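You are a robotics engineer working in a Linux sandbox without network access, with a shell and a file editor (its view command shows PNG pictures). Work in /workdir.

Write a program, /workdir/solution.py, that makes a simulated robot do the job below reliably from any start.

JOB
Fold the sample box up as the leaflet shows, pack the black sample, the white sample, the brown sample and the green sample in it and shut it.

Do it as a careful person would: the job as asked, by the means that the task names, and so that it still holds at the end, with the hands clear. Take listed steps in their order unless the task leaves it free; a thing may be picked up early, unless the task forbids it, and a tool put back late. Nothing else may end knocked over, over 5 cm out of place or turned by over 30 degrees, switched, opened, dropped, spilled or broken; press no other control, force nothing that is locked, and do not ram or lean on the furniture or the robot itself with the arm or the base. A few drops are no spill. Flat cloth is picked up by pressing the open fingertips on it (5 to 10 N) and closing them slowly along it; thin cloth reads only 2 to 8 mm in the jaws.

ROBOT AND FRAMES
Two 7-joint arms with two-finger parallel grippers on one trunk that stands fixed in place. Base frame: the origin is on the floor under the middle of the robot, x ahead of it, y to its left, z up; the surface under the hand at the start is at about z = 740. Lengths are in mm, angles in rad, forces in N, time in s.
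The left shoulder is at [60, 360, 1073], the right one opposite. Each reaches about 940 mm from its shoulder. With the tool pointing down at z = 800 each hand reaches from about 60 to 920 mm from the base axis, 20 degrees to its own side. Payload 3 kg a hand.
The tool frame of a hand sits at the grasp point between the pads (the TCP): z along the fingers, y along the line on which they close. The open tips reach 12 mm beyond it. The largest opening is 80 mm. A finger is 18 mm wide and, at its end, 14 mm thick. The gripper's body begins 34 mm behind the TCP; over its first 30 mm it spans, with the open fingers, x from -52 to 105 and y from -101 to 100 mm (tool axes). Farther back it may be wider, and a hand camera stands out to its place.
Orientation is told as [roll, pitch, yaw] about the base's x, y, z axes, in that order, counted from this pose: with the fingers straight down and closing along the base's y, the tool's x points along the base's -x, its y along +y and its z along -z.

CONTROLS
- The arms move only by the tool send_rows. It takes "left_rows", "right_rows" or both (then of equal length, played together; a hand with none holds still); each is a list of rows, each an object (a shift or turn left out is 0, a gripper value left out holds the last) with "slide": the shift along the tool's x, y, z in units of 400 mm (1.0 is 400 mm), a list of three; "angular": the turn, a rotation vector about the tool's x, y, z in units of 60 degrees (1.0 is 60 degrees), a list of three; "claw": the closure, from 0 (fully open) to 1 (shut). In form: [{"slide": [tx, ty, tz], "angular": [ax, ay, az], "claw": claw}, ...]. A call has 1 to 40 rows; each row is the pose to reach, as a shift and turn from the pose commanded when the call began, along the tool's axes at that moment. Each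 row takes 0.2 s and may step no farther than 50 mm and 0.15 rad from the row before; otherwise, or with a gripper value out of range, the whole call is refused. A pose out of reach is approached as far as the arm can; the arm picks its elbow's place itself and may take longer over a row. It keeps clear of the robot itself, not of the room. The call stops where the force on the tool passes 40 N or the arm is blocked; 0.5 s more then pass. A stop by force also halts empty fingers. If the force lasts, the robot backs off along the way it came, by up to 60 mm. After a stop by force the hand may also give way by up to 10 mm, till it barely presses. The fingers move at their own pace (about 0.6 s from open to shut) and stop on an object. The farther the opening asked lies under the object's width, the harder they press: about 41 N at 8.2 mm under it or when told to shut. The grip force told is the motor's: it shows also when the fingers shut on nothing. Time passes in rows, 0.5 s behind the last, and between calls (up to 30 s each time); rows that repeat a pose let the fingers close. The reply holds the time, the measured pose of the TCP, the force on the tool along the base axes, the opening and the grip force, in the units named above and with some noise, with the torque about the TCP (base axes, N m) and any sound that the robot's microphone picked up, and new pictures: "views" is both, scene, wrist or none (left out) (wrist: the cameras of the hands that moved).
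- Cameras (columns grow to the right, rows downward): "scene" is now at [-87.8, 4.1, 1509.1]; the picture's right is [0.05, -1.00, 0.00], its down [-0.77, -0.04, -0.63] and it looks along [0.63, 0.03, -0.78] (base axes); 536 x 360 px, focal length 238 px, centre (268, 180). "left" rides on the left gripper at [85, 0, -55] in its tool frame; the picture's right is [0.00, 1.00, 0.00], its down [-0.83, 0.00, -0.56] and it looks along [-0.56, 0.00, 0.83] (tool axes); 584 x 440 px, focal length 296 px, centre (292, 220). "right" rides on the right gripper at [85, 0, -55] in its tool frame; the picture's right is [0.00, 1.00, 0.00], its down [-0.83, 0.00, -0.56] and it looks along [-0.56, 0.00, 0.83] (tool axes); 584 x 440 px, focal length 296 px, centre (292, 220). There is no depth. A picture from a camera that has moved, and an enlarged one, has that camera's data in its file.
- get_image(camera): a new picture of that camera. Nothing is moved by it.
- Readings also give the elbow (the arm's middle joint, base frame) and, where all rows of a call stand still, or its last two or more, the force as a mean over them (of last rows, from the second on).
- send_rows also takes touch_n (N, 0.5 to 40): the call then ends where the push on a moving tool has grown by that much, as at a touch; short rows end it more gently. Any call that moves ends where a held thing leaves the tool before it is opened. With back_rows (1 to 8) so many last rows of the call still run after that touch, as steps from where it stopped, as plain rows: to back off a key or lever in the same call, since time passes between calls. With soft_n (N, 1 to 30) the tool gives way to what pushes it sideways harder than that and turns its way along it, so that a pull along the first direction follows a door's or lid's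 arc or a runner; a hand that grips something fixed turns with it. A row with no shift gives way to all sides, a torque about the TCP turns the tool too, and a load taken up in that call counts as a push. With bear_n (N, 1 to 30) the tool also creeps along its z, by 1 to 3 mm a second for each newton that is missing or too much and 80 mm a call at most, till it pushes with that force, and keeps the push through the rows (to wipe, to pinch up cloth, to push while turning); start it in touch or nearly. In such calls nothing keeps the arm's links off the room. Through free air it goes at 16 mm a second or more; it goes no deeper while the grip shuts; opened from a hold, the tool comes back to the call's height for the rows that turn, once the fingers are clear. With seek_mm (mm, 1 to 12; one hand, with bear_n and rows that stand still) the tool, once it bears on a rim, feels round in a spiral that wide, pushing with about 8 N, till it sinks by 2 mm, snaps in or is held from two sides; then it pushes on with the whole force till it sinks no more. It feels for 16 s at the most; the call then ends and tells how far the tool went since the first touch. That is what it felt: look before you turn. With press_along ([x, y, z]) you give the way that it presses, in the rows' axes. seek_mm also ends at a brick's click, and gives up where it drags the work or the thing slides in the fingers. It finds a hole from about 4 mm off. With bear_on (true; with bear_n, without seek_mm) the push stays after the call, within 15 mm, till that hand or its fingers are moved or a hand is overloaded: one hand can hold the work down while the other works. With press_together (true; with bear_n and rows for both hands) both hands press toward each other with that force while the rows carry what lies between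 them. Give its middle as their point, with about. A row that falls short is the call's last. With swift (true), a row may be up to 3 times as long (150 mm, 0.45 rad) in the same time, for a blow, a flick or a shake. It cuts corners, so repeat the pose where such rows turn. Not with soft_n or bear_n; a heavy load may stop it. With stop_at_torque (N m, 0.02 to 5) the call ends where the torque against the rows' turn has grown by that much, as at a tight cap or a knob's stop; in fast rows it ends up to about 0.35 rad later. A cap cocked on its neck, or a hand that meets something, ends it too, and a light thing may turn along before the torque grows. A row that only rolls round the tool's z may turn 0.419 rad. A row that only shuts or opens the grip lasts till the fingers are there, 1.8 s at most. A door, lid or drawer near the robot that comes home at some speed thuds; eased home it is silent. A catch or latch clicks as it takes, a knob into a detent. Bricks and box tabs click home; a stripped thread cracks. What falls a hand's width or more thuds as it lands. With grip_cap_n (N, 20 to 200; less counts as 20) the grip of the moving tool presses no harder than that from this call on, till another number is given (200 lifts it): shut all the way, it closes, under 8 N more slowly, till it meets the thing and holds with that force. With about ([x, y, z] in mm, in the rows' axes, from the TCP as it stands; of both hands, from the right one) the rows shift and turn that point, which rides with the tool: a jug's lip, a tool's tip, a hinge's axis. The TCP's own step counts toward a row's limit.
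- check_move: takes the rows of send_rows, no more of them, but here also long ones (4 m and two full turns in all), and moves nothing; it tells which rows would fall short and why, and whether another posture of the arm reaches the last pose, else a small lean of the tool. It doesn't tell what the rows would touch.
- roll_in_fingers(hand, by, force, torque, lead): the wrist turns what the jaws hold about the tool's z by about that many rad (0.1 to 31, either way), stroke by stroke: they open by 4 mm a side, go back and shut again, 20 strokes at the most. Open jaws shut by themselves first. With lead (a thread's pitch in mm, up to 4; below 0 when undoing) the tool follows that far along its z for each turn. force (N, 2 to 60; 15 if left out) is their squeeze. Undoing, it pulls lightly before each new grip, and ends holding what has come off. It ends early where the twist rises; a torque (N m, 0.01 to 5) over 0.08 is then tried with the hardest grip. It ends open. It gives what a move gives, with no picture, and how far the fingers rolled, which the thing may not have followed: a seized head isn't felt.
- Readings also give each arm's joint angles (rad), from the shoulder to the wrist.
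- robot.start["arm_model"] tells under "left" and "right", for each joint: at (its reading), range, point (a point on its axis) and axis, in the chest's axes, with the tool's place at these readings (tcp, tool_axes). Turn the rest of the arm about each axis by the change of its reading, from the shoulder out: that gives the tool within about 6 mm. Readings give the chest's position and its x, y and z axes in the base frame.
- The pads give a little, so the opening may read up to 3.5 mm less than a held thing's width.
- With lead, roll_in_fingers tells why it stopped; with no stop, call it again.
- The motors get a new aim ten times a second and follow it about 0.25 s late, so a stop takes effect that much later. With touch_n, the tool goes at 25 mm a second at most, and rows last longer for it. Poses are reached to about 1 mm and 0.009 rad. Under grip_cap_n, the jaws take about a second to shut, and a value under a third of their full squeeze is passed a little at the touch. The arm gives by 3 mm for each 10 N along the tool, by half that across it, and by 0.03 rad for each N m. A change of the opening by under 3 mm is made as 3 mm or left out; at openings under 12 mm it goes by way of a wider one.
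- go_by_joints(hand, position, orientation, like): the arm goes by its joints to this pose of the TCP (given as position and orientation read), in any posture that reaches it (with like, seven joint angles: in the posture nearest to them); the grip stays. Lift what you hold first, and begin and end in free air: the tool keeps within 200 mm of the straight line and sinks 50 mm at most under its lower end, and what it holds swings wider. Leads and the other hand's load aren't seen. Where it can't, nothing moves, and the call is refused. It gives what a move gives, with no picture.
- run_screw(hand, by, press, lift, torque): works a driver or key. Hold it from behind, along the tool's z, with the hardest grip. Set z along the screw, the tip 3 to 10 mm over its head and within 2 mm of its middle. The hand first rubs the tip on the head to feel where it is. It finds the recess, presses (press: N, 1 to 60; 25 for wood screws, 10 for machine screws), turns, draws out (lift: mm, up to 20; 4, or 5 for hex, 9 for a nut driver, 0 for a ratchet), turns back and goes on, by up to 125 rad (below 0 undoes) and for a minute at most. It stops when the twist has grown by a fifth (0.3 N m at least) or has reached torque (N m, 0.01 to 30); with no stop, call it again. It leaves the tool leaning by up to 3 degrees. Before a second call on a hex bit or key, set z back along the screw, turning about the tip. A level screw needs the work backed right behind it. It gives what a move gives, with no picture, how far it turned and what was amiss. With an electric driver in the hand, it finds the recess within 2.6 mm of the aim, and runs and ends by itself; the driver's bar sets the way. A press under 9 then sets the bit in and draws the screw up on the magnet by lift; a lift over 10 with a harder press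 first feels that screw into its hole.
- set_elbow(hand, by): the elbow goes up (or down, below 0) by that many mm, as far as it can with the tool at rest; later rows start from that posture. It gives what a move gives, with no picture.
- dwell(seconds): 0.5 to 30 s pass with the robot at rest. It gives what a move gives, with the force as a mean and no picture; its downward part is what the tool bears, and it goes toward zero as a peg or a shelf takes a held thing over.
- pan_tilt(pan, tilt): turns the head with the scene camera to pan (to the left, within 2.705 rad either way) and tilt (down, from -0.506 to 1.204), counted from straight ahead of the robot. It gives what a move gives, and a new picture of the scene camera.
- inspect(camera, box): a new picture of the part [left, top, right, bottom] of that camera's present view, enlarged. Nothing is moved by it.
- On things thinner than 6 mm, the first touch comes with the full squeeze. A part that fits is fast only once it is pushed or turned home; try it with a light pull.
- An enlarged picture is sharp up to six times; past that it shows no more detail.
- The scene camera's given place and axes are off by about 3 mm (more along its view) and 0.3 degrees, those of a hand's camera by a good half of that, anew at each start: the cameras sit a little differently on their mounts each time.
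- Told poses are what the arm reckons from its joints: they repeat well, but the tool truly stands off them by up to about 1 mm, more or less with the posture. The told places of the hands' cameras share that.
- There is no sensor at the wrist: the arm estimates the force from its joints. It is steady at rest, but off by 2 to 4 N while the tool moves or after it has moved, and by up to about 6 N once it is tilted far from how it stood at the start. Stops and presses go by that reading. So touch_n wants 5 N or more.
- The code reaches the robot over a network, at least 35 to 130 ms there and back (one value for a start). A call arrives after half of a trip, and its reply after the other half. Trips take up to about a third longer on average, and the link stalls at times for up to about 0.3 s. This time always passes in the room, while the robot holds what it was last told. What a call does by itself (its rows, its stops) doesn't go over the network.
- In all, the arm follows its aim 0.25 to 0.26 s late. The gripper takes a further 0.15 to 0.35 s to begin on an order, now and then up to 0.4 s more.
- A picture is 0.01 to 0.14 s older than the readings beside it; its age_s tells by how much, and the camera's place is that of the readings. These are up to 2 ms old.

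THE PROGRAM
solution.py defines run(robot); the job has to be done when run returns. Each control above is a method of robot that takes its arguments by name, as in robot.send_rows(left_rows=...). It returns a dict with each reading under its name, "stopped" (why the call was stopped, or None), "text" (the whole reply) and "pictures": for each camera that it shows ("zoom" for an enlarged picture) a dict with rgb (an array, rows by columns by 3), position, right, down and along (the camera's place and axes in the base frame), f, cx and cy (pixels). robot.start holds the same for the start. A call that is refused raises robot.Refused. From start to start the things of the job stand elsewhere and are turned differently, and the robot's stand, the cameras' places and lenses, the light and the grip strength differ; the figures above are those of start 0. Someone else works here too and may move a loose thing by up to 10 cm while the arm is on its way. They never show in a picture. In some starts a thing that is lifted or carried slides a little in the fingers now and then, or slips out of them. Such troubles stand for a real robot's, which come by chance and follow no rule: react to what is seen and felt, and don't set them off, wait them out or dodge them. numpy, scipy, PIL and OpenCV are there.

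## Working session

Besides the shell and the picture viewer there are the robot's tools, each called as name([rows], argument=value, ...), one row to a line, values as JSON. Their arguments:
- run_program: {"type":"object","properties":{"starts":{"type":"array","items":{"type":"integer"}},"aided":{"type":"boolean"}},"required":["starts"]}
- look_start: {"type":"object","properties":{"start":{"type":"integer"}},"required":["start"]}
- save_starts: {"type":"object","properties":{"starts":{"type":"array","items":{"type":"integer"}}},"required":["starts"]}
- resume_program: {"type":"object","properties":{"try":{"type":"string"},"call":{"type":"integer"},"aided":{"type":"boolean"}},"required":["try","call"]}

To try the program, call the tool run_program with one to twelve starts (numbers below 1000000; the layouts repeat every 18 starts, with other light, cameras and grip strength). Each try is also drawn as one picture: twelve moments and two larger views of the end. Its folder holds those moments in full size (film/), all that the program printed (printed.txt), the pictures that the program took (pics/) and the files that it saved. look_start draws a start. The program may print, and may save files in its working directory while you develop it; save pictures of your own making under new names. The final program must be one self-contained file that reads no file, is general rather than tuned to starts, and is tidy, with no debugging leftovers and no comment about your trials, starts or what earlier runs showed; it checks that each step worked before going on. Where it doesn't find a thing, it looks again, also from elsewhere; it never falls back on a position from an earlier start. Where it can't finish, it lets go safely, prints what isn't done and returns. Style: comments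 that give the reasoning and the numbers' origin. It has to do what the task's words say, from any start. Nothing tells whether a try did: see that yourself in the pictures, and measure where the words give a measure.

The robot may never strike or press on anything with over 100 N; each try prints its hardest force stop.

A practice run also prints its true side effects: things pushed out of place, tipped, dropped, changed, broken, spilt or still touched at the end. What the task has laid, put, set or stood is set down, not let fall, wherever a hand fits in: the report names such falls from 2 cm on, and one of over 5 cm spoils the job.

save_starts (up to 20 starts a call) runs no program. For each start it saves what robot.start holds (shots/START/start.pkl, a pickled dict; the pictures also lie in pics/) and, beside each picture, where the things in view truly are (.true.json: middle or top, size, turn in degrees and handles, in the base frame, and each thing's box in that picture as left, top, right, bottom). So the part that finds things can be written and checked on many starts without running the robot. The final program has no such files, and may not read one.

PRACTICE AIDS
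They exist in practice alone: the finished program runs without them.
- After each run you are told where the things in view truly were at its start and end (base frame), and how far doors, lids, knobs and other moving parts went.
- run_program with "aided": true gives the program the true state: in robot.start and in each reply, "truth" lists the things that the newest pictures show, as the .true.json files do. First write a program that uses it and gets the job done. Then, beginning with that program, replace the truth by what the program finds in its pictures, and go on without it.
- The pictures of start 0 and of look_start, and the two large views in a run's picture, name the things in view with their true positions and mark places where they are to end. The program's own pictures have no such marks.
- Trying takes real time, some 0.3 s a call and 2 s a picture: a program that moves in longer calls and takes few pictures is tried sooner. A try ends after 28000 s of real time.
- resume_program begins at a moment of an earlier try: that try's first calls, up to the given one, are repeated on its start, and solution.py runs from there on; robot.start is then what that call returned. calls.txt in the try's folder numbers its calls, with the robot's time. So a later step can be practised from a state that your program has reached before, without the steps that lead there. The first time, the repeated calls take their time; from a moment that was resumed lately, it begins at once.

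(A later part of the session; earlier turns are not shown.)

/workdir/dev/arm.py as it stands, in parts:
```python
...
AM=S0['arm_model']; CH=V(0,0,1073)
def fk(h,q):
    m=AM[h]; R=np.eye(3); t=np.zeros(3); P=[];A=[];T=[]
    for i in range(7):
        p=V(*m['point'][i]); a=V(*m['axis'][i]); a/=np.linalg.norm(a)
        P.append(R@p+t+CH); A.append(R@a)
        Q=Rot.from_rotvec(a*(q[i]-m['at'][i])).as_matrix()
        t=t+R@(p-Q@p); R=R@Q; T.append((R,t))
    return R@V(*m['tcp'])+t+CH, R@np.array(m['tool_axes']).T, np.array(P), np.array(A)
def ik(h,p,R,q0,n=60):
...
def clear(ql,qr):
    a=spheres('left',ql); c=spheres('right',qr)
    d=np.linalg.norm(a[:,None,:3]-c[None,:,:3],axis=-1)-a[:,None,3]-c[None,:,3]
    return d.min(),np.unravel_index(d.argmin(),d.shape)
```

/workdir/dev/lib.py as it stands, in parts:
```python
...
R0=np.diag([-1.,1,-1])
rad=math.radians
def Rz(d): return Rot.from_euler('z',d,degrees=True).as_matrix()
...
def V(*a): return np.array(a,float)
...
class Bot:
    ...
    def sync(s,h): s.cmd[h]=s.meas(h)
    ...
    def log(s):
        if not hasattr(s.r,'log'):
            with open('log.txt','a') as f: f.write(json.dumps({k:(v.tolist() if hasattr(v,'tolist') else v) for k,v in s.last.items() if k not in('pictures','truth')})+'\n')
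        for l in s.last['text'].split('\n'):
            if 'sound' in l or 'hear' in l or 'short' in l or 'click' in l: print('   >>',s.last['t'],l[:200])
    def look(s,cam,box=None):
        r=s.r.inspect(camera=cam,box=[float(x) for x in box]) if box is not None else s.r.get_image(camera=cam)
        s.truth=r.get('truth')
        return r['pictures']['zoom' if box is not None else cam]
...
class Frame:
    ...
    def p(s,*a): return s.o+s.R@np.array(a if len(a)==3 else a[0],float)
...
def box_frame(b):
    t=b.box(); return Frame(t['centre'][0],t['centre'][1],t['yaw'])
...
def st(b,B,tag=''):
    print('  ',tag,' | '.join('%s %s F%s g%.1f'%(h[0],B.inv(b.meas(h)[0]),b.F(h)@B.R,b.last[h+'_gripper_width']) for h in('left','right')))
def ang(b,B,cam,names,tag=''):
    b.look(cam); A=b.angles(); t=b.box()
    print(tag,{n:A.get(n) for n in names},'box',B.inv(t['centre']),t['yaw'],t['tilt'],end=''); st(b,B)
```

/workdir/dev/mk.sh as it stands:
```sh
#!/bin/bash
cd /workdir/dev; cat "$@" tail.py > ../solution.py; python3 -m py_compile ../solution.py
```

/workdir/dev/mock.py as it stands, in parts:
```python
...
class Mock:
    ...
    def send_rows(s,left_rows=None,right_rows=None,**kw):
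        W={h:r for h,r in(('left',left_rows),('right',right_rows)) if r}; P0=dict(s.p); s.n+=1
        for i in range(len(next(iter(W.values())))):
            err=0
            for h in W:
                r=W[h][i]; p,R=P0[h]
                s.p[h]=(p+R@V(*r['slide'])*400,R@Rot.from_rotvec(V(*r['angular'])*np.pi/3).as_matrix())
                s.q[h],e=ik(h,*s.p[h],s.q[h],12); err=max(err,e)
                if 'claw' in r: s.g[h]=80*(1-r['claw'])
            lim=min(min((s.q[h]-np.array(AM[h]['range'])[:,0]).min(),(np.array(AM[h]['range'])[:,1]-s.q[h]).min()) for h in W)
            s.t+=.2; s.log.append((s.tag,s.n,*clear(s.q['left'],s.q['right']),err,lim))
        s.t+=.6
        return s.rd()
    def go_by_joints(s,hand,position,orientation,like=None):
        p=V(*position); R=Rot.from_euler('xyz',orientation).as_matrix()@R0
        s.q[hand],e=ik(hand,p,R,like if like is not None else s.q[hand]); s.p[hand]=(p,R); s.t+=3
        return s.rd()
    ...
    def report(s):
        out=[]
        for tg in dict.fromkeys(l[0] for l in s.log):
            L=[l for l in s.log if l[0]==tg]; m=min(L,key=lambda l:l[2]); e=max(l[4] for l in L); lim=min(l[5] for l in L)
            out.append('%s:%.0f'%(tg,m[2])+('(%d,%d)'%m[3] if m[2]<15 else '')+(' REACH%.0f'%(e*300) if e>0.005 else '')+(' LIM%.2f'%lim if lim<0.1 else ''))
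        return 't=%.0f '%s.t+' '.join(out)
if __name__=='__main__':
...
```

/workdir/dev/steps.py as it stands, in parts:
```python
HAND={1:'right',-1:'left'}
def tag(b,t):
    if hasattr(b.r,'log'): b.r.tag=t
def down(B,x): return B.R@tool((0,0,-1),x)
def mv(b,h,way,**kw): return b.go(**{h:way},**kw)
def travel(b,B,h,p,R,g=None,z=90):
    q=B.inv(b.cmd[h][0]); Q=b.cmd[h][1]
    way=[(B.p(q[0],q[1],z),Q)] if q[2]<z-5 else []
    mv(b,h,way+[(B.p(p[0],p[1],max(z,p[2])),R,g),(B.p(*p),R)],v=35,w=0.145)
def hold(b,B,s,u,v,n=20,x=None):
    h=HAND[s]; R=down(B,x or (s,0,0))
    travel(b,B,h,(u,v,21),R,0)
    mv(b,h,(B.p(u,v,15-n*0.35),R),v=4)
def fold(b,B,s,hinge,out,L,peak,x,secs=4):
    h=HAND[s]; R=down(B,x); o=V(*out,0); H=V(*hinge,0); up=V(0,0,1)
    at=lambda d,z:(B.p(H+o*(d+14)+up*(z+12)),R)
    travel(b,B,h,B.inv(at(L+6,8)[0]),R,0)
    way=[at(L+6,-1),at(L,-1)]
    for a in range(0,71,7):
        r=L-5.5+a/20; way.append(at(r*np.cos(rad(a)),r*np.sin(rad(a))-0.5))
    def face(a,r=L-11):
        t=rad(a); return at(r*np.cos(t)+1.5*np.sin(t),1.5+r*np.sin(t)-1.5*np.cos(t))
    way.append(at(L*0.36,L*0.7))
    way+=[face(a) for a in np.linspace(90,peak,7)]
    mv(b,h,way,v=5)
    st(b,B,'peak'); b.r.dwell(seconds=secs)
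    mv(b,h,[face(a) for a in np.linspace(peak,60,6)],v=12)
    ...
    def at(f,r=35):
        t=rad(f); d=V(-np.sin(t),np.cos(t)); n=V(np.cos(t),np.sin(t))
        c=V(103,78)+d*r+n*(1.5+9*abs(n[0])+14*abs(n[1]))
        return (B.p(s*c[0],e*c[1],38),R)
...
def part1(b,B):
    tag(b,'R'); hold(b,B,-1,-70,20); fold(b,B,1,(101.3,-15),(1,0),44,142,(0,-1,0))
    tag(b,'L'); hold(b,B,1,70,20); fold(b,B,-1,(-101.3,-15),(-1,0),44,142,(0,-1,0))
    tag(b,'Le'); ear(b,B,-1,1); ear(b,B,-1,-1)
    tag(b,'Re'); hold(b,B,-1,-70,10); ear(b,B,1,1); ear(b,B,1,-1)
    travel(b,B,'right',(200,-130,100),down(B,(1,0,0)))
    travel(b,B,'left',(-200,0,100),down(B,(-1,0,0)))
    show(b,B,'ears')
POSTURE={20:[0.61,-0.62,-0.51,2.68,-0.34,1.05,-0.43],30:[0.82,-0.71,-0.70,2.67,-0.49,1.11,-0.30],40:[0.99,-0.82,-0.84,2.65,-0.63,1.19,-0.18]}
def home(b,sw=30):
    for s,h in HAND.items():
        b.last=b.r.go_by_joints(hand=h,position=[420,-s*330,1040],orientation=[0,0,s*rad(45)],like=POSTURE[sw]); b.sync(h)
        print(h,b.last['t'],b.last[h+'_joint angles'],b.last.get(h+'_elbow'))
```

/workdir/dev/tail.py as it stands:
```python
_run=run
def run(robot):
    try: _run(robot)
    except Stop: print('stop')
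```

run_program(starts=[16], aided=true)

```text
start 16: the program ran to its end; ended at 14 s after 6 calls; force stops 1, the hardest at 40 N; side effects: sample box is still touched; picture: runs/014_start16/film.png
truly, at the start (base frame, mm): sample box middle [426.0, 20.0, 741.0], turned -92.0 degrees; sample middle [435.0, -222.0, 762.0], turned -98.0 degrees; sample box inside top [428.0, 20.0, 743.0], turned -92.0 degrees; sample middle [512.0, -236.0, 762.0], turned -105.0 degrees; sample middle [589.0, -250.0, 762.0], turned -103.0 degrees; sample middle [665.0, -265.0, 762.0], turned -96.0 degrees; sample board middle [550.0, -243.0, 746.0], turned -101.0 degrees; sample box left lid wing middle [634.0, 127.0, 741.0], turned to 0.0 degrees (shut 90.0, open 0.0); sample box lid middle [627.0, 14.0, 741.0], turned to 0.0 degrees (shut 90.0, open 0.0); sample box lid flap middle [721.0, 11.0, 741.0], turned to 0.0 degrees (shut 90.0, open 0.0); sample box left back ear middle [532.0, 140.0, 741.0], turned to 0.0 degrees (shut 90.0, open 0.0); sample box right side middle [422.0, -103.0, 741.0], turned to 0.0 degrees (shut 90.0, open 0.0); sample box back wall middle [529.0, 17.0, 741.0], turned to -0.0 degrees (shut 90.0, open 0.0); sample box right front ear middle [317.0, -99.0, 741.0], turned to -0.0 degrees (shut 90.0, open 0.0); box leaflet middle [741.0, 409.0, 873.0], turned -82.0 degrees; sample box right back ear middle [525.0, -106.0, 741.0], turned to 0.0 degrees (shut 90.0, open 0.0)
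truly, at the end (base frame, mm): sample box middle [426.0, 20.0, 742.0], turned -92.0 degrees; sample middle [435.0, -222.0, 762.0], turned -98.0 degrees; sample box inside top [428.0, 20.0, 743.0], turned -92.0 degrees; sample middle [665.0, -265.0, 762.0], turned -96.0 degrees; sample box right side middle [422.0, -103.0, 742.0], turned to 0.0 degrees (shut 90.0, open 0.0); sample box left side middle [430.0, 143.0, 742.0], turned to 0.0 degrees (shut 90.0, open 0.0); sample box left back ear middle [533.0, 140.0, 742.0], turned to 0.0 degrees (shut 90.0, open 0.0); sample box right front ear middle [317.0, -99.0, 742.0], turned to 0.0 degrees (shut 90.0, open 0.0); sample box back wall middle [529.0, 17.0, 742.0], turned to 0.0 degrees (shut 90.0, open 0.0); sample box right back ear middle [525.0, -106.0, 742.0], turned to 0.0 degrees (shut 90.0, open 0.0); sample box left front ear middle [325.0, 146.0, 742.0], turned to 0.0 degrees (shut 90.0, open 0.0); sample box front wall middle [323.0, 23.0, 742.0], turned to 0.0 degrees (shut 90.0, open 0.0); sample box wall top middle [298.0, 24.0, 742.0], turned to -0.0 degrees (shut 90.0, open 0.0); sample board middle [550.0, -243.0, 746.0], turned -101.0 degrees; sample box inner wall middle [274.0, 25.0, 742.0], turned to -0.0 degrees (shut 90.0, open 0.0); sample box left lid wing middle [634.0, 127.0, 742.0], turned to 0.0 degrees (shut 90.0, open 0.0)
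truly, parts that move: sample box left lid wing turns from 90 (shut) to 0 (open) degrees: 0 at the start, 0 to 0 on the way, 0 at the end; sample box lid turns from 90 (shut) to 0 (open) degrees: 0 at the start, 0 to 0 on the way, -0 at the end; sample box lid flap turns from 90 (shut) to 0 (open) degrees: 0 at the start, 0 to 0 on the way, 0 at the end; sample box left back ear turns from 90 (shut) to 0 (open) degrees: 0 at the start, 0 to 0 on the way, 0 at the end; sample box right side turns from 90 (shut) to 0 (open) degrees: 0 at the start, 0 to 0 on the way, 0 at the end; sample box back wall turns from 90 (shut) to 0 (open) degrees: -0 at the start, -0 to -0 on the way, 0 at the end; sample box right front ear turns from 90 (shut) to 0 (open) degrees: -0 at the start, -0 to -0 on the way, 0 at the end; sample box right back ear turns from 90 (shut) to 0 (open) degrees: 0 at the start, 0 to 0 on the way, 0 at the end
right 2.1 [0.782, -0.689, -0.665, 2.67, -0.461, 1.091, -0.328] [-11.0, -503.0, 1358.0]
left 4.5 [0.778, -0.689, -0.663, 2.67, -0.456, 1.091, -0.33] [-12.1, 502.1, 1357.9]
STOPPED stopped in row 4 (right hand): the force on the tool passed its limit at 40 N (the readings are from after the stop); the commanded pose is now the measured one
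stop
```

```bash
cd /workdir; cat runs/014_start16/calls.txt | cut -c1-200; python3 - <<'E'
import json
for l in open('/workdir/runs/014_start16/log.txt'):
    d=json.loads(l); print(d['t'],*[(d[h+'_position'],d[h+'_ft_force'],d[h+'_joint angles']) for h in('left','right')],sep='\n  ')
E
```

```text
1 2.1 s go_by_joints
2 4.5 s go_by_joints
3 7.5 s send_rows
4 8.9 s send_rows
5 11.7 s send_rows
6 13.7 s send_rowsTraceback (most recent call last):
  File "<stdin>", line 2, in <module>
FileNotFoundError: [Errno 2] No such file or directory: '/workdir/runs/014_start16/log.txt'
```

View /workdir/runs/014_start16/film.png

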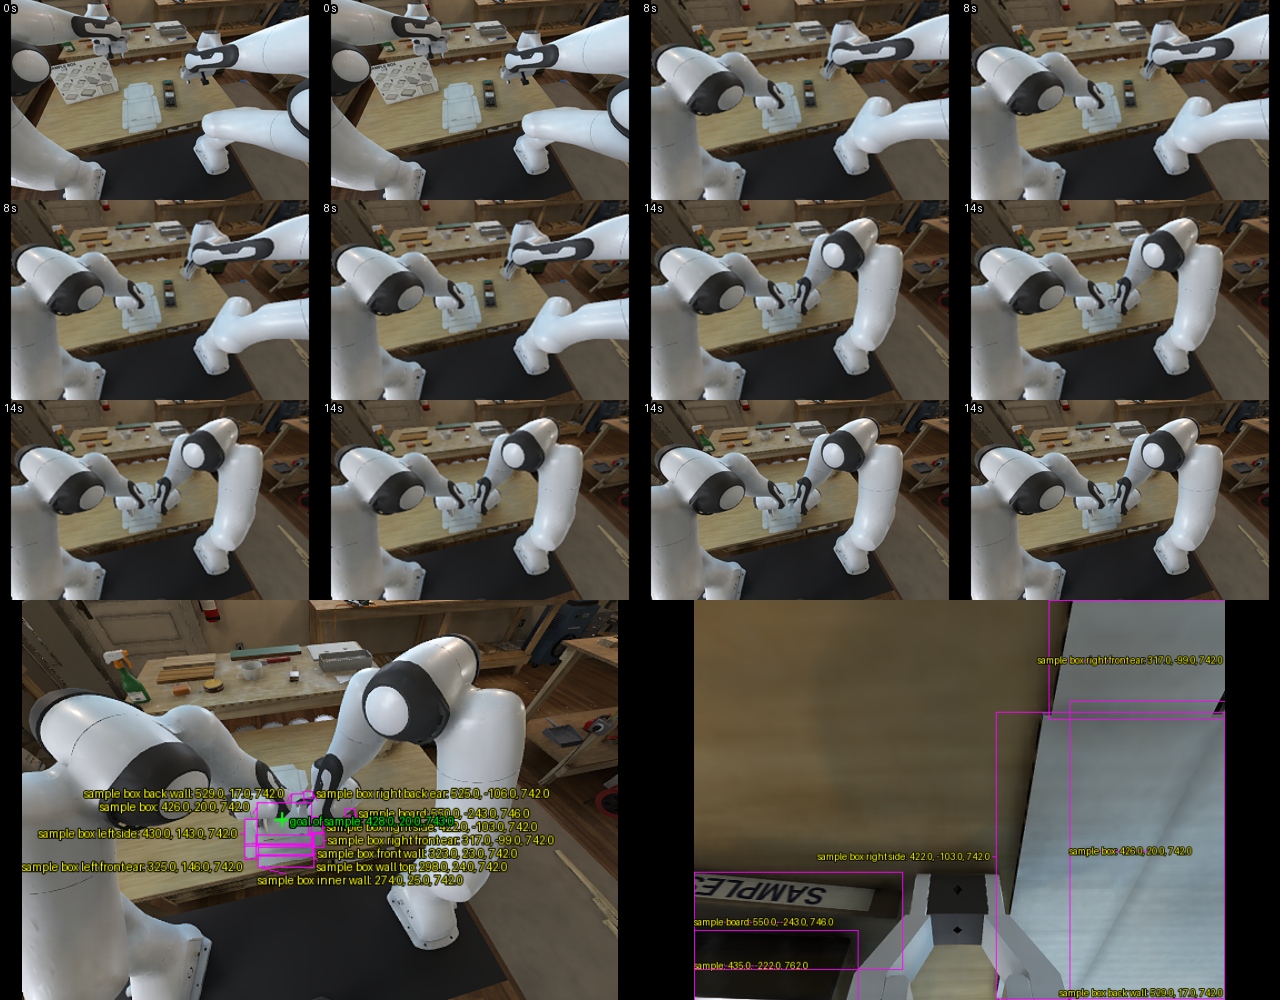

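```bash
cd /workdir/dev; sed -i "s/hasattr(s.r,'log')/type(s.r).__name__=='Mock'/" lib.py; sed -i "s/if not type(s.r).__name__=='Mock'/if type(s.r).__name__!='Mock'/" lib.py; sed -i "s/hasattr(b.r,'log')/type(b.r).__name__=='Mock'/" steps.py
cat > e7.py <<'E'
def run(robot):
    b=Bot(robot); B=Frame(426,20,-92)
    st(b,B); print(b.last['text'])
    b.cmd['left']=(B.p(-70,20,8),down(B,(-1,0,0)))
    R=down(B,(0,-1,0))
    for u,z in[(165.3,20),(165.3,15),(165.3,13),(165.3,12),(165.3,11),(163,11),(161,11),(159.3,11),(157,11),(155,11),(153.8,11.5)]:
        mv(b,'right',(B.p(u,-15,z),R),v=5); st(b,B,(u,z))
    b.look('right')
E
./mk.sh lib.py steps.py e7.py; cat ../runs/012_start13/solution.py | tail -42 | head -38
```

```text
    t=b.box(); return Frame(t['centre'][0],t['centre'][1],t['yaw'])
def rep(b,B,tag,pts=None,cam='scene'):
    if cam=='scene':
        pts=pts or [B.p(u,v,z) for u in(-150,150) for v in(-180,200) for z in(0,60)]
        b.zoom('scene',pts)
    else: b.look(cam)
    t=b.box()
    print('##',tag,'box',B.inv(t['centre']),t['yaw'],t['tilt'],{k:v for k,v in b.angles().items()})
    st(b,B)
def st(b,B,tag=''):
    print('  ',tag,' | '.join('%s %s F%s g%.1f'%(h[0],B.inv(b.meas(h)[0]),b.F(h)@B.R,b.last[h+'_gripper_width']) for h in('left','right')), [l for l in b.last['text'].split('\n') if 'sound' in l or 'hear' in l or 'short' in l])
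def ang(b,B,cam,names,tag=''):
    b.look(cam); A=b.angles(); t=b.box()
    print(tag,{n:A.get(n) for n in names},'box',B.inv(t['centre']),t['yaw'],t['tilt'],end=''); st(b,B)
def run(robot):
    b=Bot(robot); B=Frame(498,56.5,-87.7)
    RL=B.R@tool((0,0,-1),(-1,0,0)); RR=B.R@tool((0,0,-1),(0,-1,0)); RX=B.R@tool((0,0,-1),(1,0,0))
    S=['right side']
    b.go(left=[(B.p(-70,0,120),RL,0),(B.p(-70,0,22),RL,0)],right=[(B.p(166,0,120),RR,0),(B.p(166,0,20),RR,0)])
    b.go(left=(B.p(-70,0,8),RL),right=(B.p(166,0,11),RR),v=4)
    def arc(a,r):
        return (B.p(101.3+r*np.cos(rad(a))+14,0,12+max(r*np.sin(rad(a)),-2)-0.5),RR)
    b.go(right=[arc(a,38.5+a/20) for a in range(0,71,7)]+[(B.p(131,0,42),RR)],v=5)
    RL2=B.R@Ry(-12)@B.R.T@RL
    b.go(right=[(B.p(128,0,42),RX)],v=5); ang(b,B,'left',S,'turned')
    def face(a,r=32):
        t=rad(a); c=V(101.3+r*np.cos(t)+1.5*np.sin(t),0,1.5+r*np.sin(t)-1.5*np.cos(t))
        return (B.p(c+V(7.5,0,11)),RX)
    b.go(right=[face(a) for a in (90,100,110,120)],v=5); ang(b,B,'left',S,120)
    out=[face(100),face(90),(B.p(135,0,42),RX)]
    for T in (0,2,4,8,16):
        if T: b.go(right=[face(a) for a in (90,100,110,120)],v=10); robot.dwell(seconds=T)
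        b.go(right=out,v=10); ang(b,B,'left',S,'rel after %d'%T)
    b.go(right=[face(a) for a in (90,100,110,120)],v=10)
    for a in (128,135,141,147,153):
        b.go(right=face(a),v=3); ang(b,B,'left',S,a)
        if np.linalg.norm(b.F('right'))>20: break
    b.go(right=[face(120)]+out,v=10); ang(b,B,'left',S,'rel')
```

resume_program(try="014_start16", call=5, aided=true)

```text
start 16: the program ran to its end; ended at 21 s after 12 calls; force stops 0; side effects: sample box is still touched; sample box right side is still touched; picture: runs/015_start16/film.png
truly, at the start (base frame, mm): sample box middle [426.0, 20.0, 741.0], turned -92.0 degrees; sample middle [435.0, -222.0, 762.0], turned -98.0 degrees; sample box inside top [428.0, 20.0, 743.0], turned -92.0 degrees; sample middle [512.0, -236.0, 762.0], turned -105.0 degrees; sample middle [589.0, -250.0, 762.0], turned -103.0 degrees; sample middle [665.0, -265.0, 762.0], turned -96.0 degrees; sample board middle [550.0, -243.0, 746.0], turned -101.0 degrees; sample box left lid wing middle [634.0, 127.0, 741.0], turned to 0.0 degrees (shut 90.0, open 0.0); sample box lid middle [627.0, 14.0, 741.0], turned to 0.0 degrees (shut 90.0, open 0.0); sample box lid flap middle [721.0, 11.0, 741.0], turned to 0.0 degrees (shut 90.0, open 0.0); sample box left back ear middle [532.0, 140.0, 741.0], turned to 0.0 degrees (shut 90.0, open 0.0); sample box right side middle [422.0, -103.0, 741.0], turned to 0.0 degrees (shut 90.0, open 0.0); sample box back wall middle [529.0, 17.0, 741.0], turned to -0.0 degrees (shut 90.0, open 0.0); sample box right front ear middle [317.0, -99.0, 741.0], turned to -0.0 degrees (shut 90.0, open 0.0); box leaflet middle [741.0, 409.0, 873.0], turned -82.0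 degrees; sample box right back ear middle [525.0, -106.0, 741.0], turned to 0.0 degrees (shut 90.0, open 0.0)
truly, at the end (base frame, mm): sample box middle [427.0, 20.0, 741.0], turned -92.0 degrees; sample middle [435.0, -222.0, 762.0], turned -98.0 degrees; sample box inside top [428.0, 20.0, 743.0], turned -92.0 degrees; sample middle [665.0, -265.0, 762.0], turned -96.0 degrees; sample box right side middle [422.0, -103.0, 741.0], turned to -0.0 degrees (shut 90.0, open 0.0); sample box left side middle [431.0, 143.0, 742.0], turned to 0.0 degrees (shut 90.0, open 0.0); sample box right front ear middle [317.0, -100.0, 742.0], turned to 0.0 degrees (shut 90.0, open 0.0); sample box left back ear middle [533.0, 139.0, 742.0], turned to 0.0 degrees (shut 90.0, open 0.0); sample box back wall middle [530.0, 16.0, 741.0], turned to 0.0 degrees (shut 90.0, open 0.0); sample box right back ear middle [525.0, -106.0, 742.0], turned to 0.0 degrees (shut 90.0, open 0.0); sample box left front ear middle [325.0, 146.0, 742.0], turned to -0.0 degrees (shut 90.0, open 0.0); sample box front wall middle [323.0, 23.0, 742.0], turned to -0.0 degrees (shut 90.0, open 0.0); sample box wall top middle [298.0, 24.0, 742.0], turned to -0.0 degrees (shut 90.0, open 0.0); sample board middle [550.0, -243.0, 746.0], turned -101.0 degrees; sample box inner wall middle [274.0, 25.0, 742.0], turned to -0.0 degrees (shut 90.0, open 0.0); sample box left lid wing middle [634.0, 127.0, 741.0], turned to 0.0 degrees (shut 90.0, open 0.0)
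truly, parts that move: sample box left lid wing turns from 90 (shut) to 0 (open) degrees: 0 at the start, 0 to 0 on the way, 0 at the end; sample box lid turns from 90 (shut) to 0 (open) degrees: 0 at the start, 0 to 0 on the way, -0 at the end; sample box lid flap turns from 90 (shut) to 0 (open) degrees: 0 at the start, 0 to 0 on the way, 0 at the end; sample box left back ear turns from 90 (shut) to 0 (open) degrees: 0 at the start, 0 to 0 on the way, 0 at the end; sample box right side turns from 90 (shut) to 0 (open) degrees: 0 at the start, 0 to 0 on the way, -0 at the end; sample box back wall turns from 90 (shut) to 0 (open) degrees: -0 at the start, -0 to -0 on the way, 0 at the end; sample box right front ear turns from 90 (shut) to 0 (open) degrees: -0 at the start, -0 to -0 on the way, 0 at the end; sample box right back ear turns from 90 (shut) to 0 (open) degrees: 0 at the start, 0 to 0 on the way, 0 at the end
    l [-70.4  19.9  15. ] F[-2.5 -6.7 22.7] g0.0 | r [164.7 -14.8  20. ] F[1.3 1.5 0. ] g0.0
t: 11.7
left_position: [448.3, 89.7, 755.0]
left_orientation: [0.002, 0.002, -1.606]
left_ft_force: [-6.6, 2.7, 22.7]
left_ft_torque: [-0.03, -0.03, 0.01]
left_gripper_width: 0.0
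left_finger_force: 25.9
left_joint angles: [1.101, 0.527, -0.384, 2.4, 0.658, 0.309, -1.477]
left_elbow: [189.1, 173.1, 1308.0]
right_position: [405.5, -144.1, 760.0]
right_orientation: [0.0, 0.007, -0.04]
right_ft_force: [1.5, -1.4, 0.0]
right_ft_torque: [0.31, 0.25, -0.03]
right_gripper_width: 0.0
right_finger_force: 23.8
right_joint angles: [0.885, 0.389, -0.215, 2.621, 0.538, 0.168, 0.194]
right_elbow: [197.0, -221.1, 1335.0]
right joints allow a turn about the tool's z of: [0.0, -5.061]
chest position: [-0.6, -0.0, 1073.0]
chest axes: [[1.0, 0.0, 0.0005], [0.0, 1.0, -0.0001], [-0.0005, 0.0001, 1.0]]
head pan, tilt: [-0.229, 0.909]
   (165.3, 20) l [-70.4  19.9  15. ] F[-3.2 -6.4 23. ] g0.0 | r [164.9 -15.2  20.5] F[ 1.5 -0.2 -0.4] g0.0
   (165.3, 15) l [-70.3  19.9  15. ] F[-2.5 -6.3 22.3] g0.0 | r [165.1 -15.2  15.7] F[-0.7  0.5  0.3] g0.0
   (165.3, 13) l [-70.3  20.   15. ] F[-2.3 -5.5 21.4] g0.0 | r [165.3 -14.4  13.9] F[-1.7  0.7  0.5] g0.0
   (165.3, 12) l [-70.3  20.   15. ] F[-2.6 -5.7 21.9] g0.0 | r [165.1 -14.7  12.9] F[-1.2  0.5  0.4] g0.0
   (165.3, 11) l [-70.2  20.1  15. ] F[-2.4 -5.5 22. ] g0.0 | r [165.1 -15.   12.7] F[-0.9  0.5  2.9] g0.0
   (163, 11) l [-70.2  20.1  15. ] F[-2.4 -5.1 21.5] g0.0 | r [163.3 -15.2  12.9] F[1.5 0.5 4.9] g0.0
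   (161, 11) l [-70.2  20.1  15. ] F[-2.2 -5.5 22.1] g0.0 | r [161.7 -15.2  12.8] F[1.4 2.2 3.5] g0.0
   (159.3, 11) l [-70.2  20.1  15. ] F[-2.5 -5.5 22.3] g0.0 | r [159.5 -15.3  12.8] F[-0.2 -0.   1.8] g0.0
   (157, 11) l [-70.1  20.2  15. ] F[-2.1 -5.1 21.8] g0.0 | r [158.3 -15.2  12.9] F[4.  1.5 3. ] g0.0
   (155, 11) l [-70.1  20.2  15. ] F[-1.6 -5.  21.6] g0.0 | r [156.5 -14.7  12.7] F[4.8 0.9 3.7] g0.0
   (153.8, 11.5) l [-70.1  20.2  15. ] F[-2.2 -5.1 21.6] g0.0 | r [156.4 -14.8  12.7] F[6.6 0.9 3.6] g0.0
```

```bash
cd /workdir/dev; ls ../runs/015_start16; cat > post.py <<'E'
from arm import *
np.set_printoptions(precision=2)
def swivel(h,q):
    x,Q,P,A=fk(h,q); S,E,W=P[1],P[3],P[5]; n=(W-S)/np.linalg.norm(W-S)
    up=V(0,0,1)-n*n[2]; up/=np.linalg.norm(up); side=np.cross(up,n)*(1 if h=='left' else -1)
    return np.degrees(np.arctan2((E-S)@side,(E-S)@up))
def posture(h,p,R,sw,q0):
    q,e=ik(h,p,R,q0)
    for _ in range(300):
        d=sw-swivel(h,q)
        if abs(d)<0.3: break
        x,Q,P,A=fk(h,q); J=np.vstack([np.cross(A,x-P).T/300,A.T]); n=np.linalg.svd(J)[2][-1]
        g=(swivel(h,q+1e-3*n)-swivel(h,q))/1e-3
        q,e=ik(h,p,R,q+n*np.clip(d/g,-.05,.05))
    return q
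if __name__=='__main__':
  for sw in(15,25,35,45):
    q=posture('left',V(520,250,930),Rz(-60)@R0,sw,[0,0.4,0.2,2.2,0,0.6,-0.9]); print(sw,q.round(2).tolist(),fk('left',q)[2][3])
E
python3 post.py
cat > /tmp/t.py <<'E'
import sys; sys.path.insert(0,'/workdir/dev')
from mock import *
from post import swivel
exec(open('/workdir/dev/steps.py').read())
np.set_printoptions(precision=2)
m=Mock(16); b=Bot(m); B=box_frame(b); home(b,30); hold(b,B,-1,-70,20); travel(b,B,'right',(165.3,-15,20),down(B,(0,-1,0)),0)
print(m.q,clear(m.q['left'],m.q['right']))
print(clear([1.101, 0.527, -0.384, 2.4, 0.658, 0.309, -1.477],[0.885, 0.389, -0.215, 2.621, 0.538, 0.168, 0.194]))
E
python3 /tmp/t.py
```

```text
calls.txt
film
film.png
log.txt
pics
printed.txt
solution.py
15 [-1.32, 0.26, 1.54, 2.46, -0.4, 0.71, -0.52] [ 160.39  420.6  1377.75]
25 [-1.32, 0.43, 1.54, 2.44, -0.62, 0.79, -0.37] [ 172.45  469.56 1359.31]
35 [-1.32, 0.6, 1.55, 2.42, -0.81, 0.89, -0.24] [ 183.83  513.81 1333.06]
45 [-1.32, 0.77, 1.57, 2.4, -0.96, 1.02, -0.14] [ 194.84  553.1  1299.17]
right 3 [ 0.82 -0.71 -0.7   2.67 -0.49  1.11 -0.3 ] None
left 6 [ 0.82 -0.71 -0.7   2.67 -0.49  1.11 -0.3 ] None
{'left': array([ 1.2 ,  0.58, -0.46,  2.37,  0.81,  0.34, -1.58]), 'right': array([ 0.97,  0.4 , -0.28,  2.61,  0.65,  0.18,  0.11])} (np.float64(-8.913663186878026), (np.int64(11), np.int64(12)))
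(np.float64(4.086480660978083), (np.int64(12), np.int64(12)))
```

```bash
cd /workdir/dev; python3 - <<'E'
s=open('steps.py').read()
i=s.index('POSTURE=')
s=s[:i]+'''POSTURE={15:[-1.32, 0.26, 1.54, 2.46, -0.4, 0.71, -0.52],25:[-1.32, 0.43, 1.54, 2.44, -0.62, 0.79, -0.37],35:[-1.32, 0.6, 1.55, 2.42, -0.81, 0.89, -0.24],45:[-1.32, 0.77, 1.57, 2.4, -0.96, 1.02, -0.14]}
def home(b,sw=25):
    for s,h in HAND.items():
        b.last=b.r.go_by_joints(hand=h,position=[520,-s*250,930],orientation=[0,0,s*rad(60)],like=POSTURE[sw]); b.sync(h)
'''
open('steps.py','w').write(s)
s=open('mock.py').read()
s=s.replace("s.log.append((s.tag,s.n,*clear(s.q['left'],s.q['right']),err,lim))","s.log.append((s.tag,s.n,*clear(s.q['left'],s.q['right']),err,lim,jl))")
s=s.replace("            lim=min(min((s.q[h]-np.array(AM[h]['range'])[:,0]).min(),(np.array(AM[h]['range'])[:,1]-s.q[h]).min()) for h in W)\n",
"            lim,jl=min((min(s.q[h][j]-AM[h]['range'][j][0],AM[h]['range'][j][1]-s.q[h][j]),h[0]+str(j+1)) for h in W for j in range(7))\n")
s=s.replace("lim=min(l[5] for l in L)","lim=min(l[5:7] for l in L)").replace("(' LIM%.2f'%lim if lim<0.1 else '')","(' LIM%.2f%s'%lim if lim[0]<0.1 else '')")
s=s.replace("return 't=%.0f '%s.t+","from post import swivel\n        return 't=%.0f sw=%.0f,%.0f '%(s.t,swivel('left',s.q['left']),swivel('right',s.q['right']))+")
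open('mock.py','w').write(s)
E
for sw in 15 25 35 45; do cat > e5.py <<E
def run(robot):
    b=Bot(robot); B=box_frame(b)
    home(b,$sw)
    part1(b,B)
E
./mk.sh lib.py steps.py e5.py; echo SW $sw; python3 mock.py 16 13 5 7 "430,200,-90" "430,100,-90"; done; python3 -c "
from arm import *
print(AM['right']['range'])"
```

```text
SW 15
16 t=102 sw=8,16 R:15(50,40) L:15(33,50) Le:39 Re:29 LIM0.04r4
13 t=102 sw=16,19 R:15(50,40) L:15(33,50) Le:39 Re:29
5 t=103 sw=16,29 R:15(50,40) L:15(33,50) Le:26 Re:18
7 t=102 sw=27,0 R:15(50,40) L:15(33,50) Le:34 Re:29 REACH75 LIM0.00r2
430,200,-90 t=102 sw=1,25 R:15(50,40) L:15(33,50) Le:39 REACH17 LIM0.00l4 Re:29 REACH42 LIM0.00l4
430,100,-90 t=102 sw=-13,18 R:15(50,40) L:15(33,50) Le:39 REACH5 LIM0.00l4 Re:29 REACH40 LIM0.00l6
SW 25
16 t=102 sw=12,19 R:15(50,40) L:15(33,50) Le:39 Re:29 LIM0.05r4
13 t=102 sw=23,24 R:15(50,40) L:15(33,50) Le:39 Re:29
5 t=103 sw=26,31 R:15(50,40) L:15(33,50) Le:33 Re:29
7 t=102 sw=34,0 R:15(50,40) L:15(33,50) Le:39 Re:29 REACH75 LIM0.00r2
430,200,-90 t=102 sw=-2,28 R:15(50,40) L:15(33,50) Le:39 REACH75 LIM0.00l1 Re:-62(10,17) REACH47 LIM0.00l3
430,100,-90 t=102 sw=-13,21 R:15(50,40) L:15(33,50) Le:39 REACH5 LIM0.00l4 Re:29 REACH40 LIM0.00l6
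SW 35
16 t=102 sw=24,25 R:15(50,40) L:15(33,50) Le:39 Re:29 LIM0.07r4
13 t=102 sw=32,32 R:15(50,40) L:15(33,50) Le:39 Re:29
5 t=103 sw=38,36 R:15(50,40) L:15(33,50) Le:39 Re:29
7 t=102 sw=42,0 R:15(50,40) L:15(33,50) Le:39 Re:29 REACH75 LIM0.00r2
430,200,-90 t=102 sw=1,34 R:15(50,40) L:15(33,50) Le:39 REACH15 LIM0.00l4 Re:29 REACH33 LIM0.00l4
430,100,-90 t=102 sw=-6,28 R:15(50,40) L:15(33,50) Le:39 LIM0.05l4 Re:-67(10,17) LIM0.07l4
SW 45
16 t=102 sw=40,36 R:15(50,40) L:15(33,50) Le:39 Re:29 LIM0.10r4
13 t=102 sw=43,42 R:15(50,40) L:15(33,50) Le:39 Re:29
5 t=103 sw=49,43 R:15(50,40) L:15(33,50) Le:39 Re:29
7 t=102 sw=50,-180 R:15(50,40) L:15(33,50) Le:39 Re:-13(20,17) REACH75 LIM0.00r2
430,200,-90 t=102 sw=36,43 R:15(50,40) L:15(33,50) Le:39 LIM0.01l4 Re:29 LIM0.05l4
430,100,-90 t=102 sw=36,39 R:15(50,40) L:15(33,50) Le:39 LIM0.08l4 Re:29
[[-2.86234, 2.86234], [-1.72788, 1.72788], [-2.86234, 2.86234], [0.10472, 3.03687], [-2.86234, 2.86234], [-0.57596, 3.12414], [-3.64774, 2.07694]]
```

```bash
cd /workdir/dev; sed -i 's/home(b,45)/home(b,35)/' e5.py; ./mk.sh lib.py steps.py e5.py
```

```text
(no output)
```

run_program(starts=[16], aided=true)

```text
start 16: the program ran to its end; ended at 14 s after 6 calls; force stops 1, the hardest at 40 N; side effects: sample box is still touched; picture: runs/016_start16/film.png
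truly, at the start (base frame, mm): sample box middle [426.0, 20.0, 741.0], turned -92.0 degrees; sample middle [435.0, -222.0, 762.0], turned -98.0 degrees; sample box inside top [428.0, 20.0, 743.0], turned -92.0 degrees; sample middle [512.0, -236.0, 762.0], turned -105.0 degrees; sample middle [589.0, -250.0, 762.0], turned -103.0 degrees; sample middle [665.0, -265.0, 762.0], turned -96.0 degrees; sample board middle [550.0, -243.0, 746.0], turned -101.0 degrees; sample box left lid wing middle [634.0, 127.0, 741.0], turned to 0.0 degrees (shut 90.0, open 0.0); sample box lid middle [627.0, 14.0, 741.0], turned to 0.0 degrees (shut 90.0, open 0.0); sample box lid flap middle [721.0, 11.0, 741.0], turned to 0.0 degrees (shut 90.0, open 0.0); sample box left back ear middle [532.0, 140.0, 741.0], turned to 0.0 degrees (shut 90.0, open 0.0); sample box right side middle [422.0, -103.0, 741.0], turned to 0.0 degrees (shut 90.0, open 0.0); sample box back wall middle [529.0, 17.0, 741.0], turned to -0.0 degrees (shut 90.0, open 0.0); sample box right front ear middle [317.0, -99.0, 741.0], turned to -0.0 degrees (shut 90.0, open 0.0); box leaflet middle [741.0, 409.0, 873.0], turned -82.0 degrees; sample box right back ear middle [525.0, -106.0, 741.0], turned to 0.0 degrees (shut 90.0, open 0.0)
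truly, at the end (base frame, mm): sample box middle [426.0, 20.0, 741.0], turned -92.0 degrees; sample middle [435.0, -222.0, 762.0], turned -98.0 degrees; sample box inside top [428.0, 20.0, 743.0], turned -92.0 degrees; sample middle [665.0, -265.0, 762.0], turned -96.0 degrees; sample box right side middle [422.0, -103.0, 742.0], turned to 0.0 degrees (shut 90.0, open 0.0); sample box left side middle [430.0, 143.0, 742.0], turned to 0.0 degrees (shut 90.0, open 0.0); sample box left back ear middle [533.0, 140.0, 742.0], turned to 0.0 degrees (shut 90.0, open 0.0); sample box right front ear middle [317.0, -100.0, 742.0], turned to 0.0 degrees (shut 90.0, open 0.0); sample box back wall middle [529.0, 17.0, 741.0], turned to -0.0 degrees (shut 90.0, open 0.0); sample box right back ear middle [525.0, -106.0, 742.0], turned to 0.0 degrees (shut 90.0, open 0.0); sample box left front ear middle [325.0, 146.0, 742.0], turned to 0.0 degrees (shut 90.0, open 0.0); sample box front wall middle [323.0, 23.0, 742.0], turned to 0.0 degrees (shut 90.0, open 0.0); sample box wall top middle [298.0, 24.0, 742.0], turned to -0.0 degrees (shut 90.0, open 0.0); sample board middle [550.0, -243.0, 746.0], turned -101.0 degrees; sample box inner wall middle [274.0, 25.0, 742.0], turned to -0.0 degrees (shut 90.0, open 0.0); sample box left lid wing middle [634.0, 127.0, 741.0], turned to 0.0 degrees (shut 90.0, open 0.0)
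truly, parts that move: sample box left lid wing turns from 90 (shut) to 0 (open) degrees: 0 at the start, 0 to 0 on the way, 0 at the end; sample box lid turns from 90 (shut) to 0 (open) degrees: 0 at the start, 0 to 0 on the way, -0 at the end; sample box lid flap turns from 90 (shut) to 0 (open) degrees: 0 at the start, 0 to 0 on the way, 0 at the end; sample box left back ear turns from 90 (shut) to 0 (open) degrees: 0 at the start, 0 to 0 on the way, 0 at the end; sample box right side turns from 90 (shut) to 0 (open) degrees: 0 at the start, 0 to 0 on the way, 0 at the end; sample box back wall turns from 90 (shut) to 0 (open) degrees: -0 at the start, -0 to -0 on the way, -0 at the end; sample box right front ear turns from 90 (shut) to 0 (open) degrees: -0 at the start, -0 to -0 on the way, 0 at the end; sample box right back ear turns from 90 (shut) to 0 (open) degrees: 0 at the start, 0 to 0 on the way, 0 at the end
STOPPED stopped in row 4 (right hand): the force on the tool passed its limit at 40 N (the readings are from after the stop); the commanded pose is now the measured one
stop
```

```bash
cd /workdir/dev; python3 - <<'E'
import json
for l in open('/workdir/runs/016_start16/log.txt').readlines()[-2:]:
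    d=json.loads(l); print(d['t'],*[(d[h+'_position'],d[h+'_ft_force'],d[h+'_joint angles']) for h in('left','right')],sep='\n  ')
s=open('steps.py').read()
s=s.replace("way=[at(L+6,-1),at(L,-1)]","way=[at(L+6,z) for z in(4,2,1,0,-1)]+[at(L+3,-1),at(L,-1)]")
s=s.replace("    mv(b,h,(B.p(u,v,15-n*0.35),R),v=4)","    mv(b,h,[(B.p(u,v,z),R) for z in(18,16.5,15,13.5,15-n*0.35)],v=3)")
open('steps.py','w').write(s)
E
./mk.sh lib.py steps.py e5.py
```

```text
13.1
  ([449.4, 89.2, 754.6], [-3.4, 6.4, 23.1], [-0.473, 0.843, 0.927, 2.321, -1.285, 0.672, -0.143])
  ([404.0, -144.1, 760.8], [1.5, 0.7, -0.3], [-0.305, 0.513, 0.654, 2.557, -1.089, 0.34, 1.386])
14.3
  ([449.3, 89.3, 754.8], [-0.3, -0.4, 2.1], [-0.475, 0.841, 0.927, 2.323, -1.281, 0.668, -0.145])
  ([403.9, -143.7, 752.8], [1.4, 0.2, 0.5], [-0.274, 0.534, 0.62, 2.545, -1.129, 0.332, 1.421])
```

run_program(starts=[16], aided=true)

```text
start 16: the program ran to its end; ended at 16 s after 6 calls; force stops 1, the hardest at 46 N; side effects: sample box is still touched; picture: runs/017_start16/film.png
truly, at the start (base frame, mm): sample box middle [426.0, 20.0, 741.0], turned -92.0 degrees; sample middle [435.0, -222.0, 762.0], turned -98.0 degrees; sample box inside top [428.0, 20.0, 743.0], turned -92.0 degrees; sample middle [512.0, -236.0, 762.0], turned -105.0 degrees; sample middle [589.0, -250.0, 762.0], turned -103.0 degrees; sample middle [665.0, -265.0, 762.0], turned -96.0 degrees; sample board middle [550.0, -243.0, 746.0], turned -101.0 degrees; sample box left lid wing middle [634.0, 127.0, 741.0], turned to 0.0 degrees (shut 90.0, open 0.0); sample box lid middle [627.0, 14.0, 741.0], turned to 0.0 degrees (shut 90.0, open 0.0); sample box lid flap middle [721.0, 11.0, 741.0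], turned to 0.0 degrees (shut 90.0, open 0.0); sample box left back ear middle [532.0, 140.0, 741.0], turned to 0.0 degrees (shut 90.0, open 0.0); sample box right side middle [422.0, -103.0, 741.0], turned to 0.0 degrees (shut 90.0, open 0.0); sample box back wall middle [529.0, 17.0, 741.0], turned to -0.0 degrees (shut 90.0, open 0.0); sample box right front ear middle [317.0, -99.0, 741.0], turned to -0.0 degrees (shut 90.0, open 0.0); box leaflet middle [741.0, 409.0, 873.0], turned -82.0 degrees; sample box right back ear middle [525.0, -106.0, 741.0], turned to 0.0 degrees (shut 90.0, open 0.0)
truly, at the end (base frame, mm): sample box middle [426.0, 20.0, 741.0], turned -92.0 degrees; sample middle [435.0, -222.0, 762.0], turned -98.0 degrees; sample box inside top [428.0, 20.0, 743.0], turned -92.0 degrees; sample middle [665.0, -265.0, 762.0], turned -96.0 degrees; sample box right side middle [422.0, -103.0, 742.0], turned to 0.0 degrees (shut 90.0, open 0.0); sample box left side middle [430.0, 143.0, 742.0], turned to 0.0 degrees (shut 90.0, open 0.0); sample box right front ear middle [317.0, -100.0, 742.0], turned to 0.0 degrees (shut 90.0, open 0.0); sample box left back ear middle [532.0, 140.0, 742.0], turned to 0.0 degrees (shut 90.0, open 0.0); sample box back wall middle [529.0, 17.0, 741.0], turned to -0.0 degrees (shut 90.0, open 0.0); sample box right back ear middle [525.0, -106.0, 742.0], turned to 0.0 degrees (shut 90.0, open 0.0); sample box left front ear middle [325.0, 146.0, 742.0], turned to 0.0 degrees (shut 90.0, open 0.0); sample box front wall middle [323.0, 23.0, 742.0], turned to 0.0 degrees (shut 90.0, open 0.0); sample box wall top middle [298.0, 24.0, 742.0], turned to -0.0 degrees (shut 90.0, open 0.0); sample board middle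 [550.0, -243.0, 746.0], turned -101.0 degrees; sample box inner wall middle [274.0, 25.0, 742.0], turned to -0.0 degrees (shut 90.0, open 0.0); sample box left lid wing middle [634.0, 127.0, 741.0], turned to 0.0 degrees (shut 90.0, open 0.0)
truly, parts that move: sample box left lid wing turns from 90 (shut) to 0 (open) degrees: 0 at the start, 0 to 0 on the way, 0 at the end; sample box lid turns from 90 (shut) to 0 (open) degrees: 0 at the start, 0 to 0 on the way, -0 at the end; sample box lid flap turns from 90 (shut) to 0 (open) degrees: 0 at the start, 0 to 0 on the way, 0 at the end; sample box left back ear turns from 90 (shut) to 0 (open) degrees: 0 at the start, 0 to 0 on the way, 0 at the end; sample box right side turns from 90 (shut) to 0 (open) degrees: 0 at the start, 0 to 0 on the way, 0 at the end; sample box back wall turns from 90 (shut) to 0 (open) degrees: -0 at the start, -0 to -0 on the way, -0 at the end; sample box right front ear turns from 90 (shut) to 0 (open) degrees: -0 at the start, -0 to -0 on the way, 0 at the end; sample box right back ear turns from 90 (shut) to 0 (open) degrees: 0 at the start, 0 to 0 on the way, 0 at the end
STOPPED stopped in row 8 (right hand): the force on the tool passed its limit at 46 N (the readings are from after the stop); the commanded pose is now the measured one
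stop
```

```bash
cd /workdir/dev; cat > e7.py <<'E'
def run(robot):
    b=Bot(robot); B=Frame(426.3,20,-92)
    b.cmd['left']=(B.p(-70,20,8),down(B,(-1,0,0)))
    R=down(B,(0,-1,0)); L=44
    at=lambda d,z:(B.p(101.3+d+14,-15,z),R)
    for z in(14,13.3,12.6,12):
        mv(b,'right',[at(L+4,16),at(L+4,z+1),at(L+4,z)],v=4)
        mv(b,'right',at(L-6,z),v=2); st(b,B,z)
        mv(b,'right',[at(L-6.2,z+4),at(L-6.7,z+8)],v=4)
        ang(b,B,'right',['right side'])
        mv(b,'right',[at(L-6,z+1),at(L+4,z+1)],v=4)
E
./mk.sh lib.py steps.py e7.py
```

```text
(no output)
```

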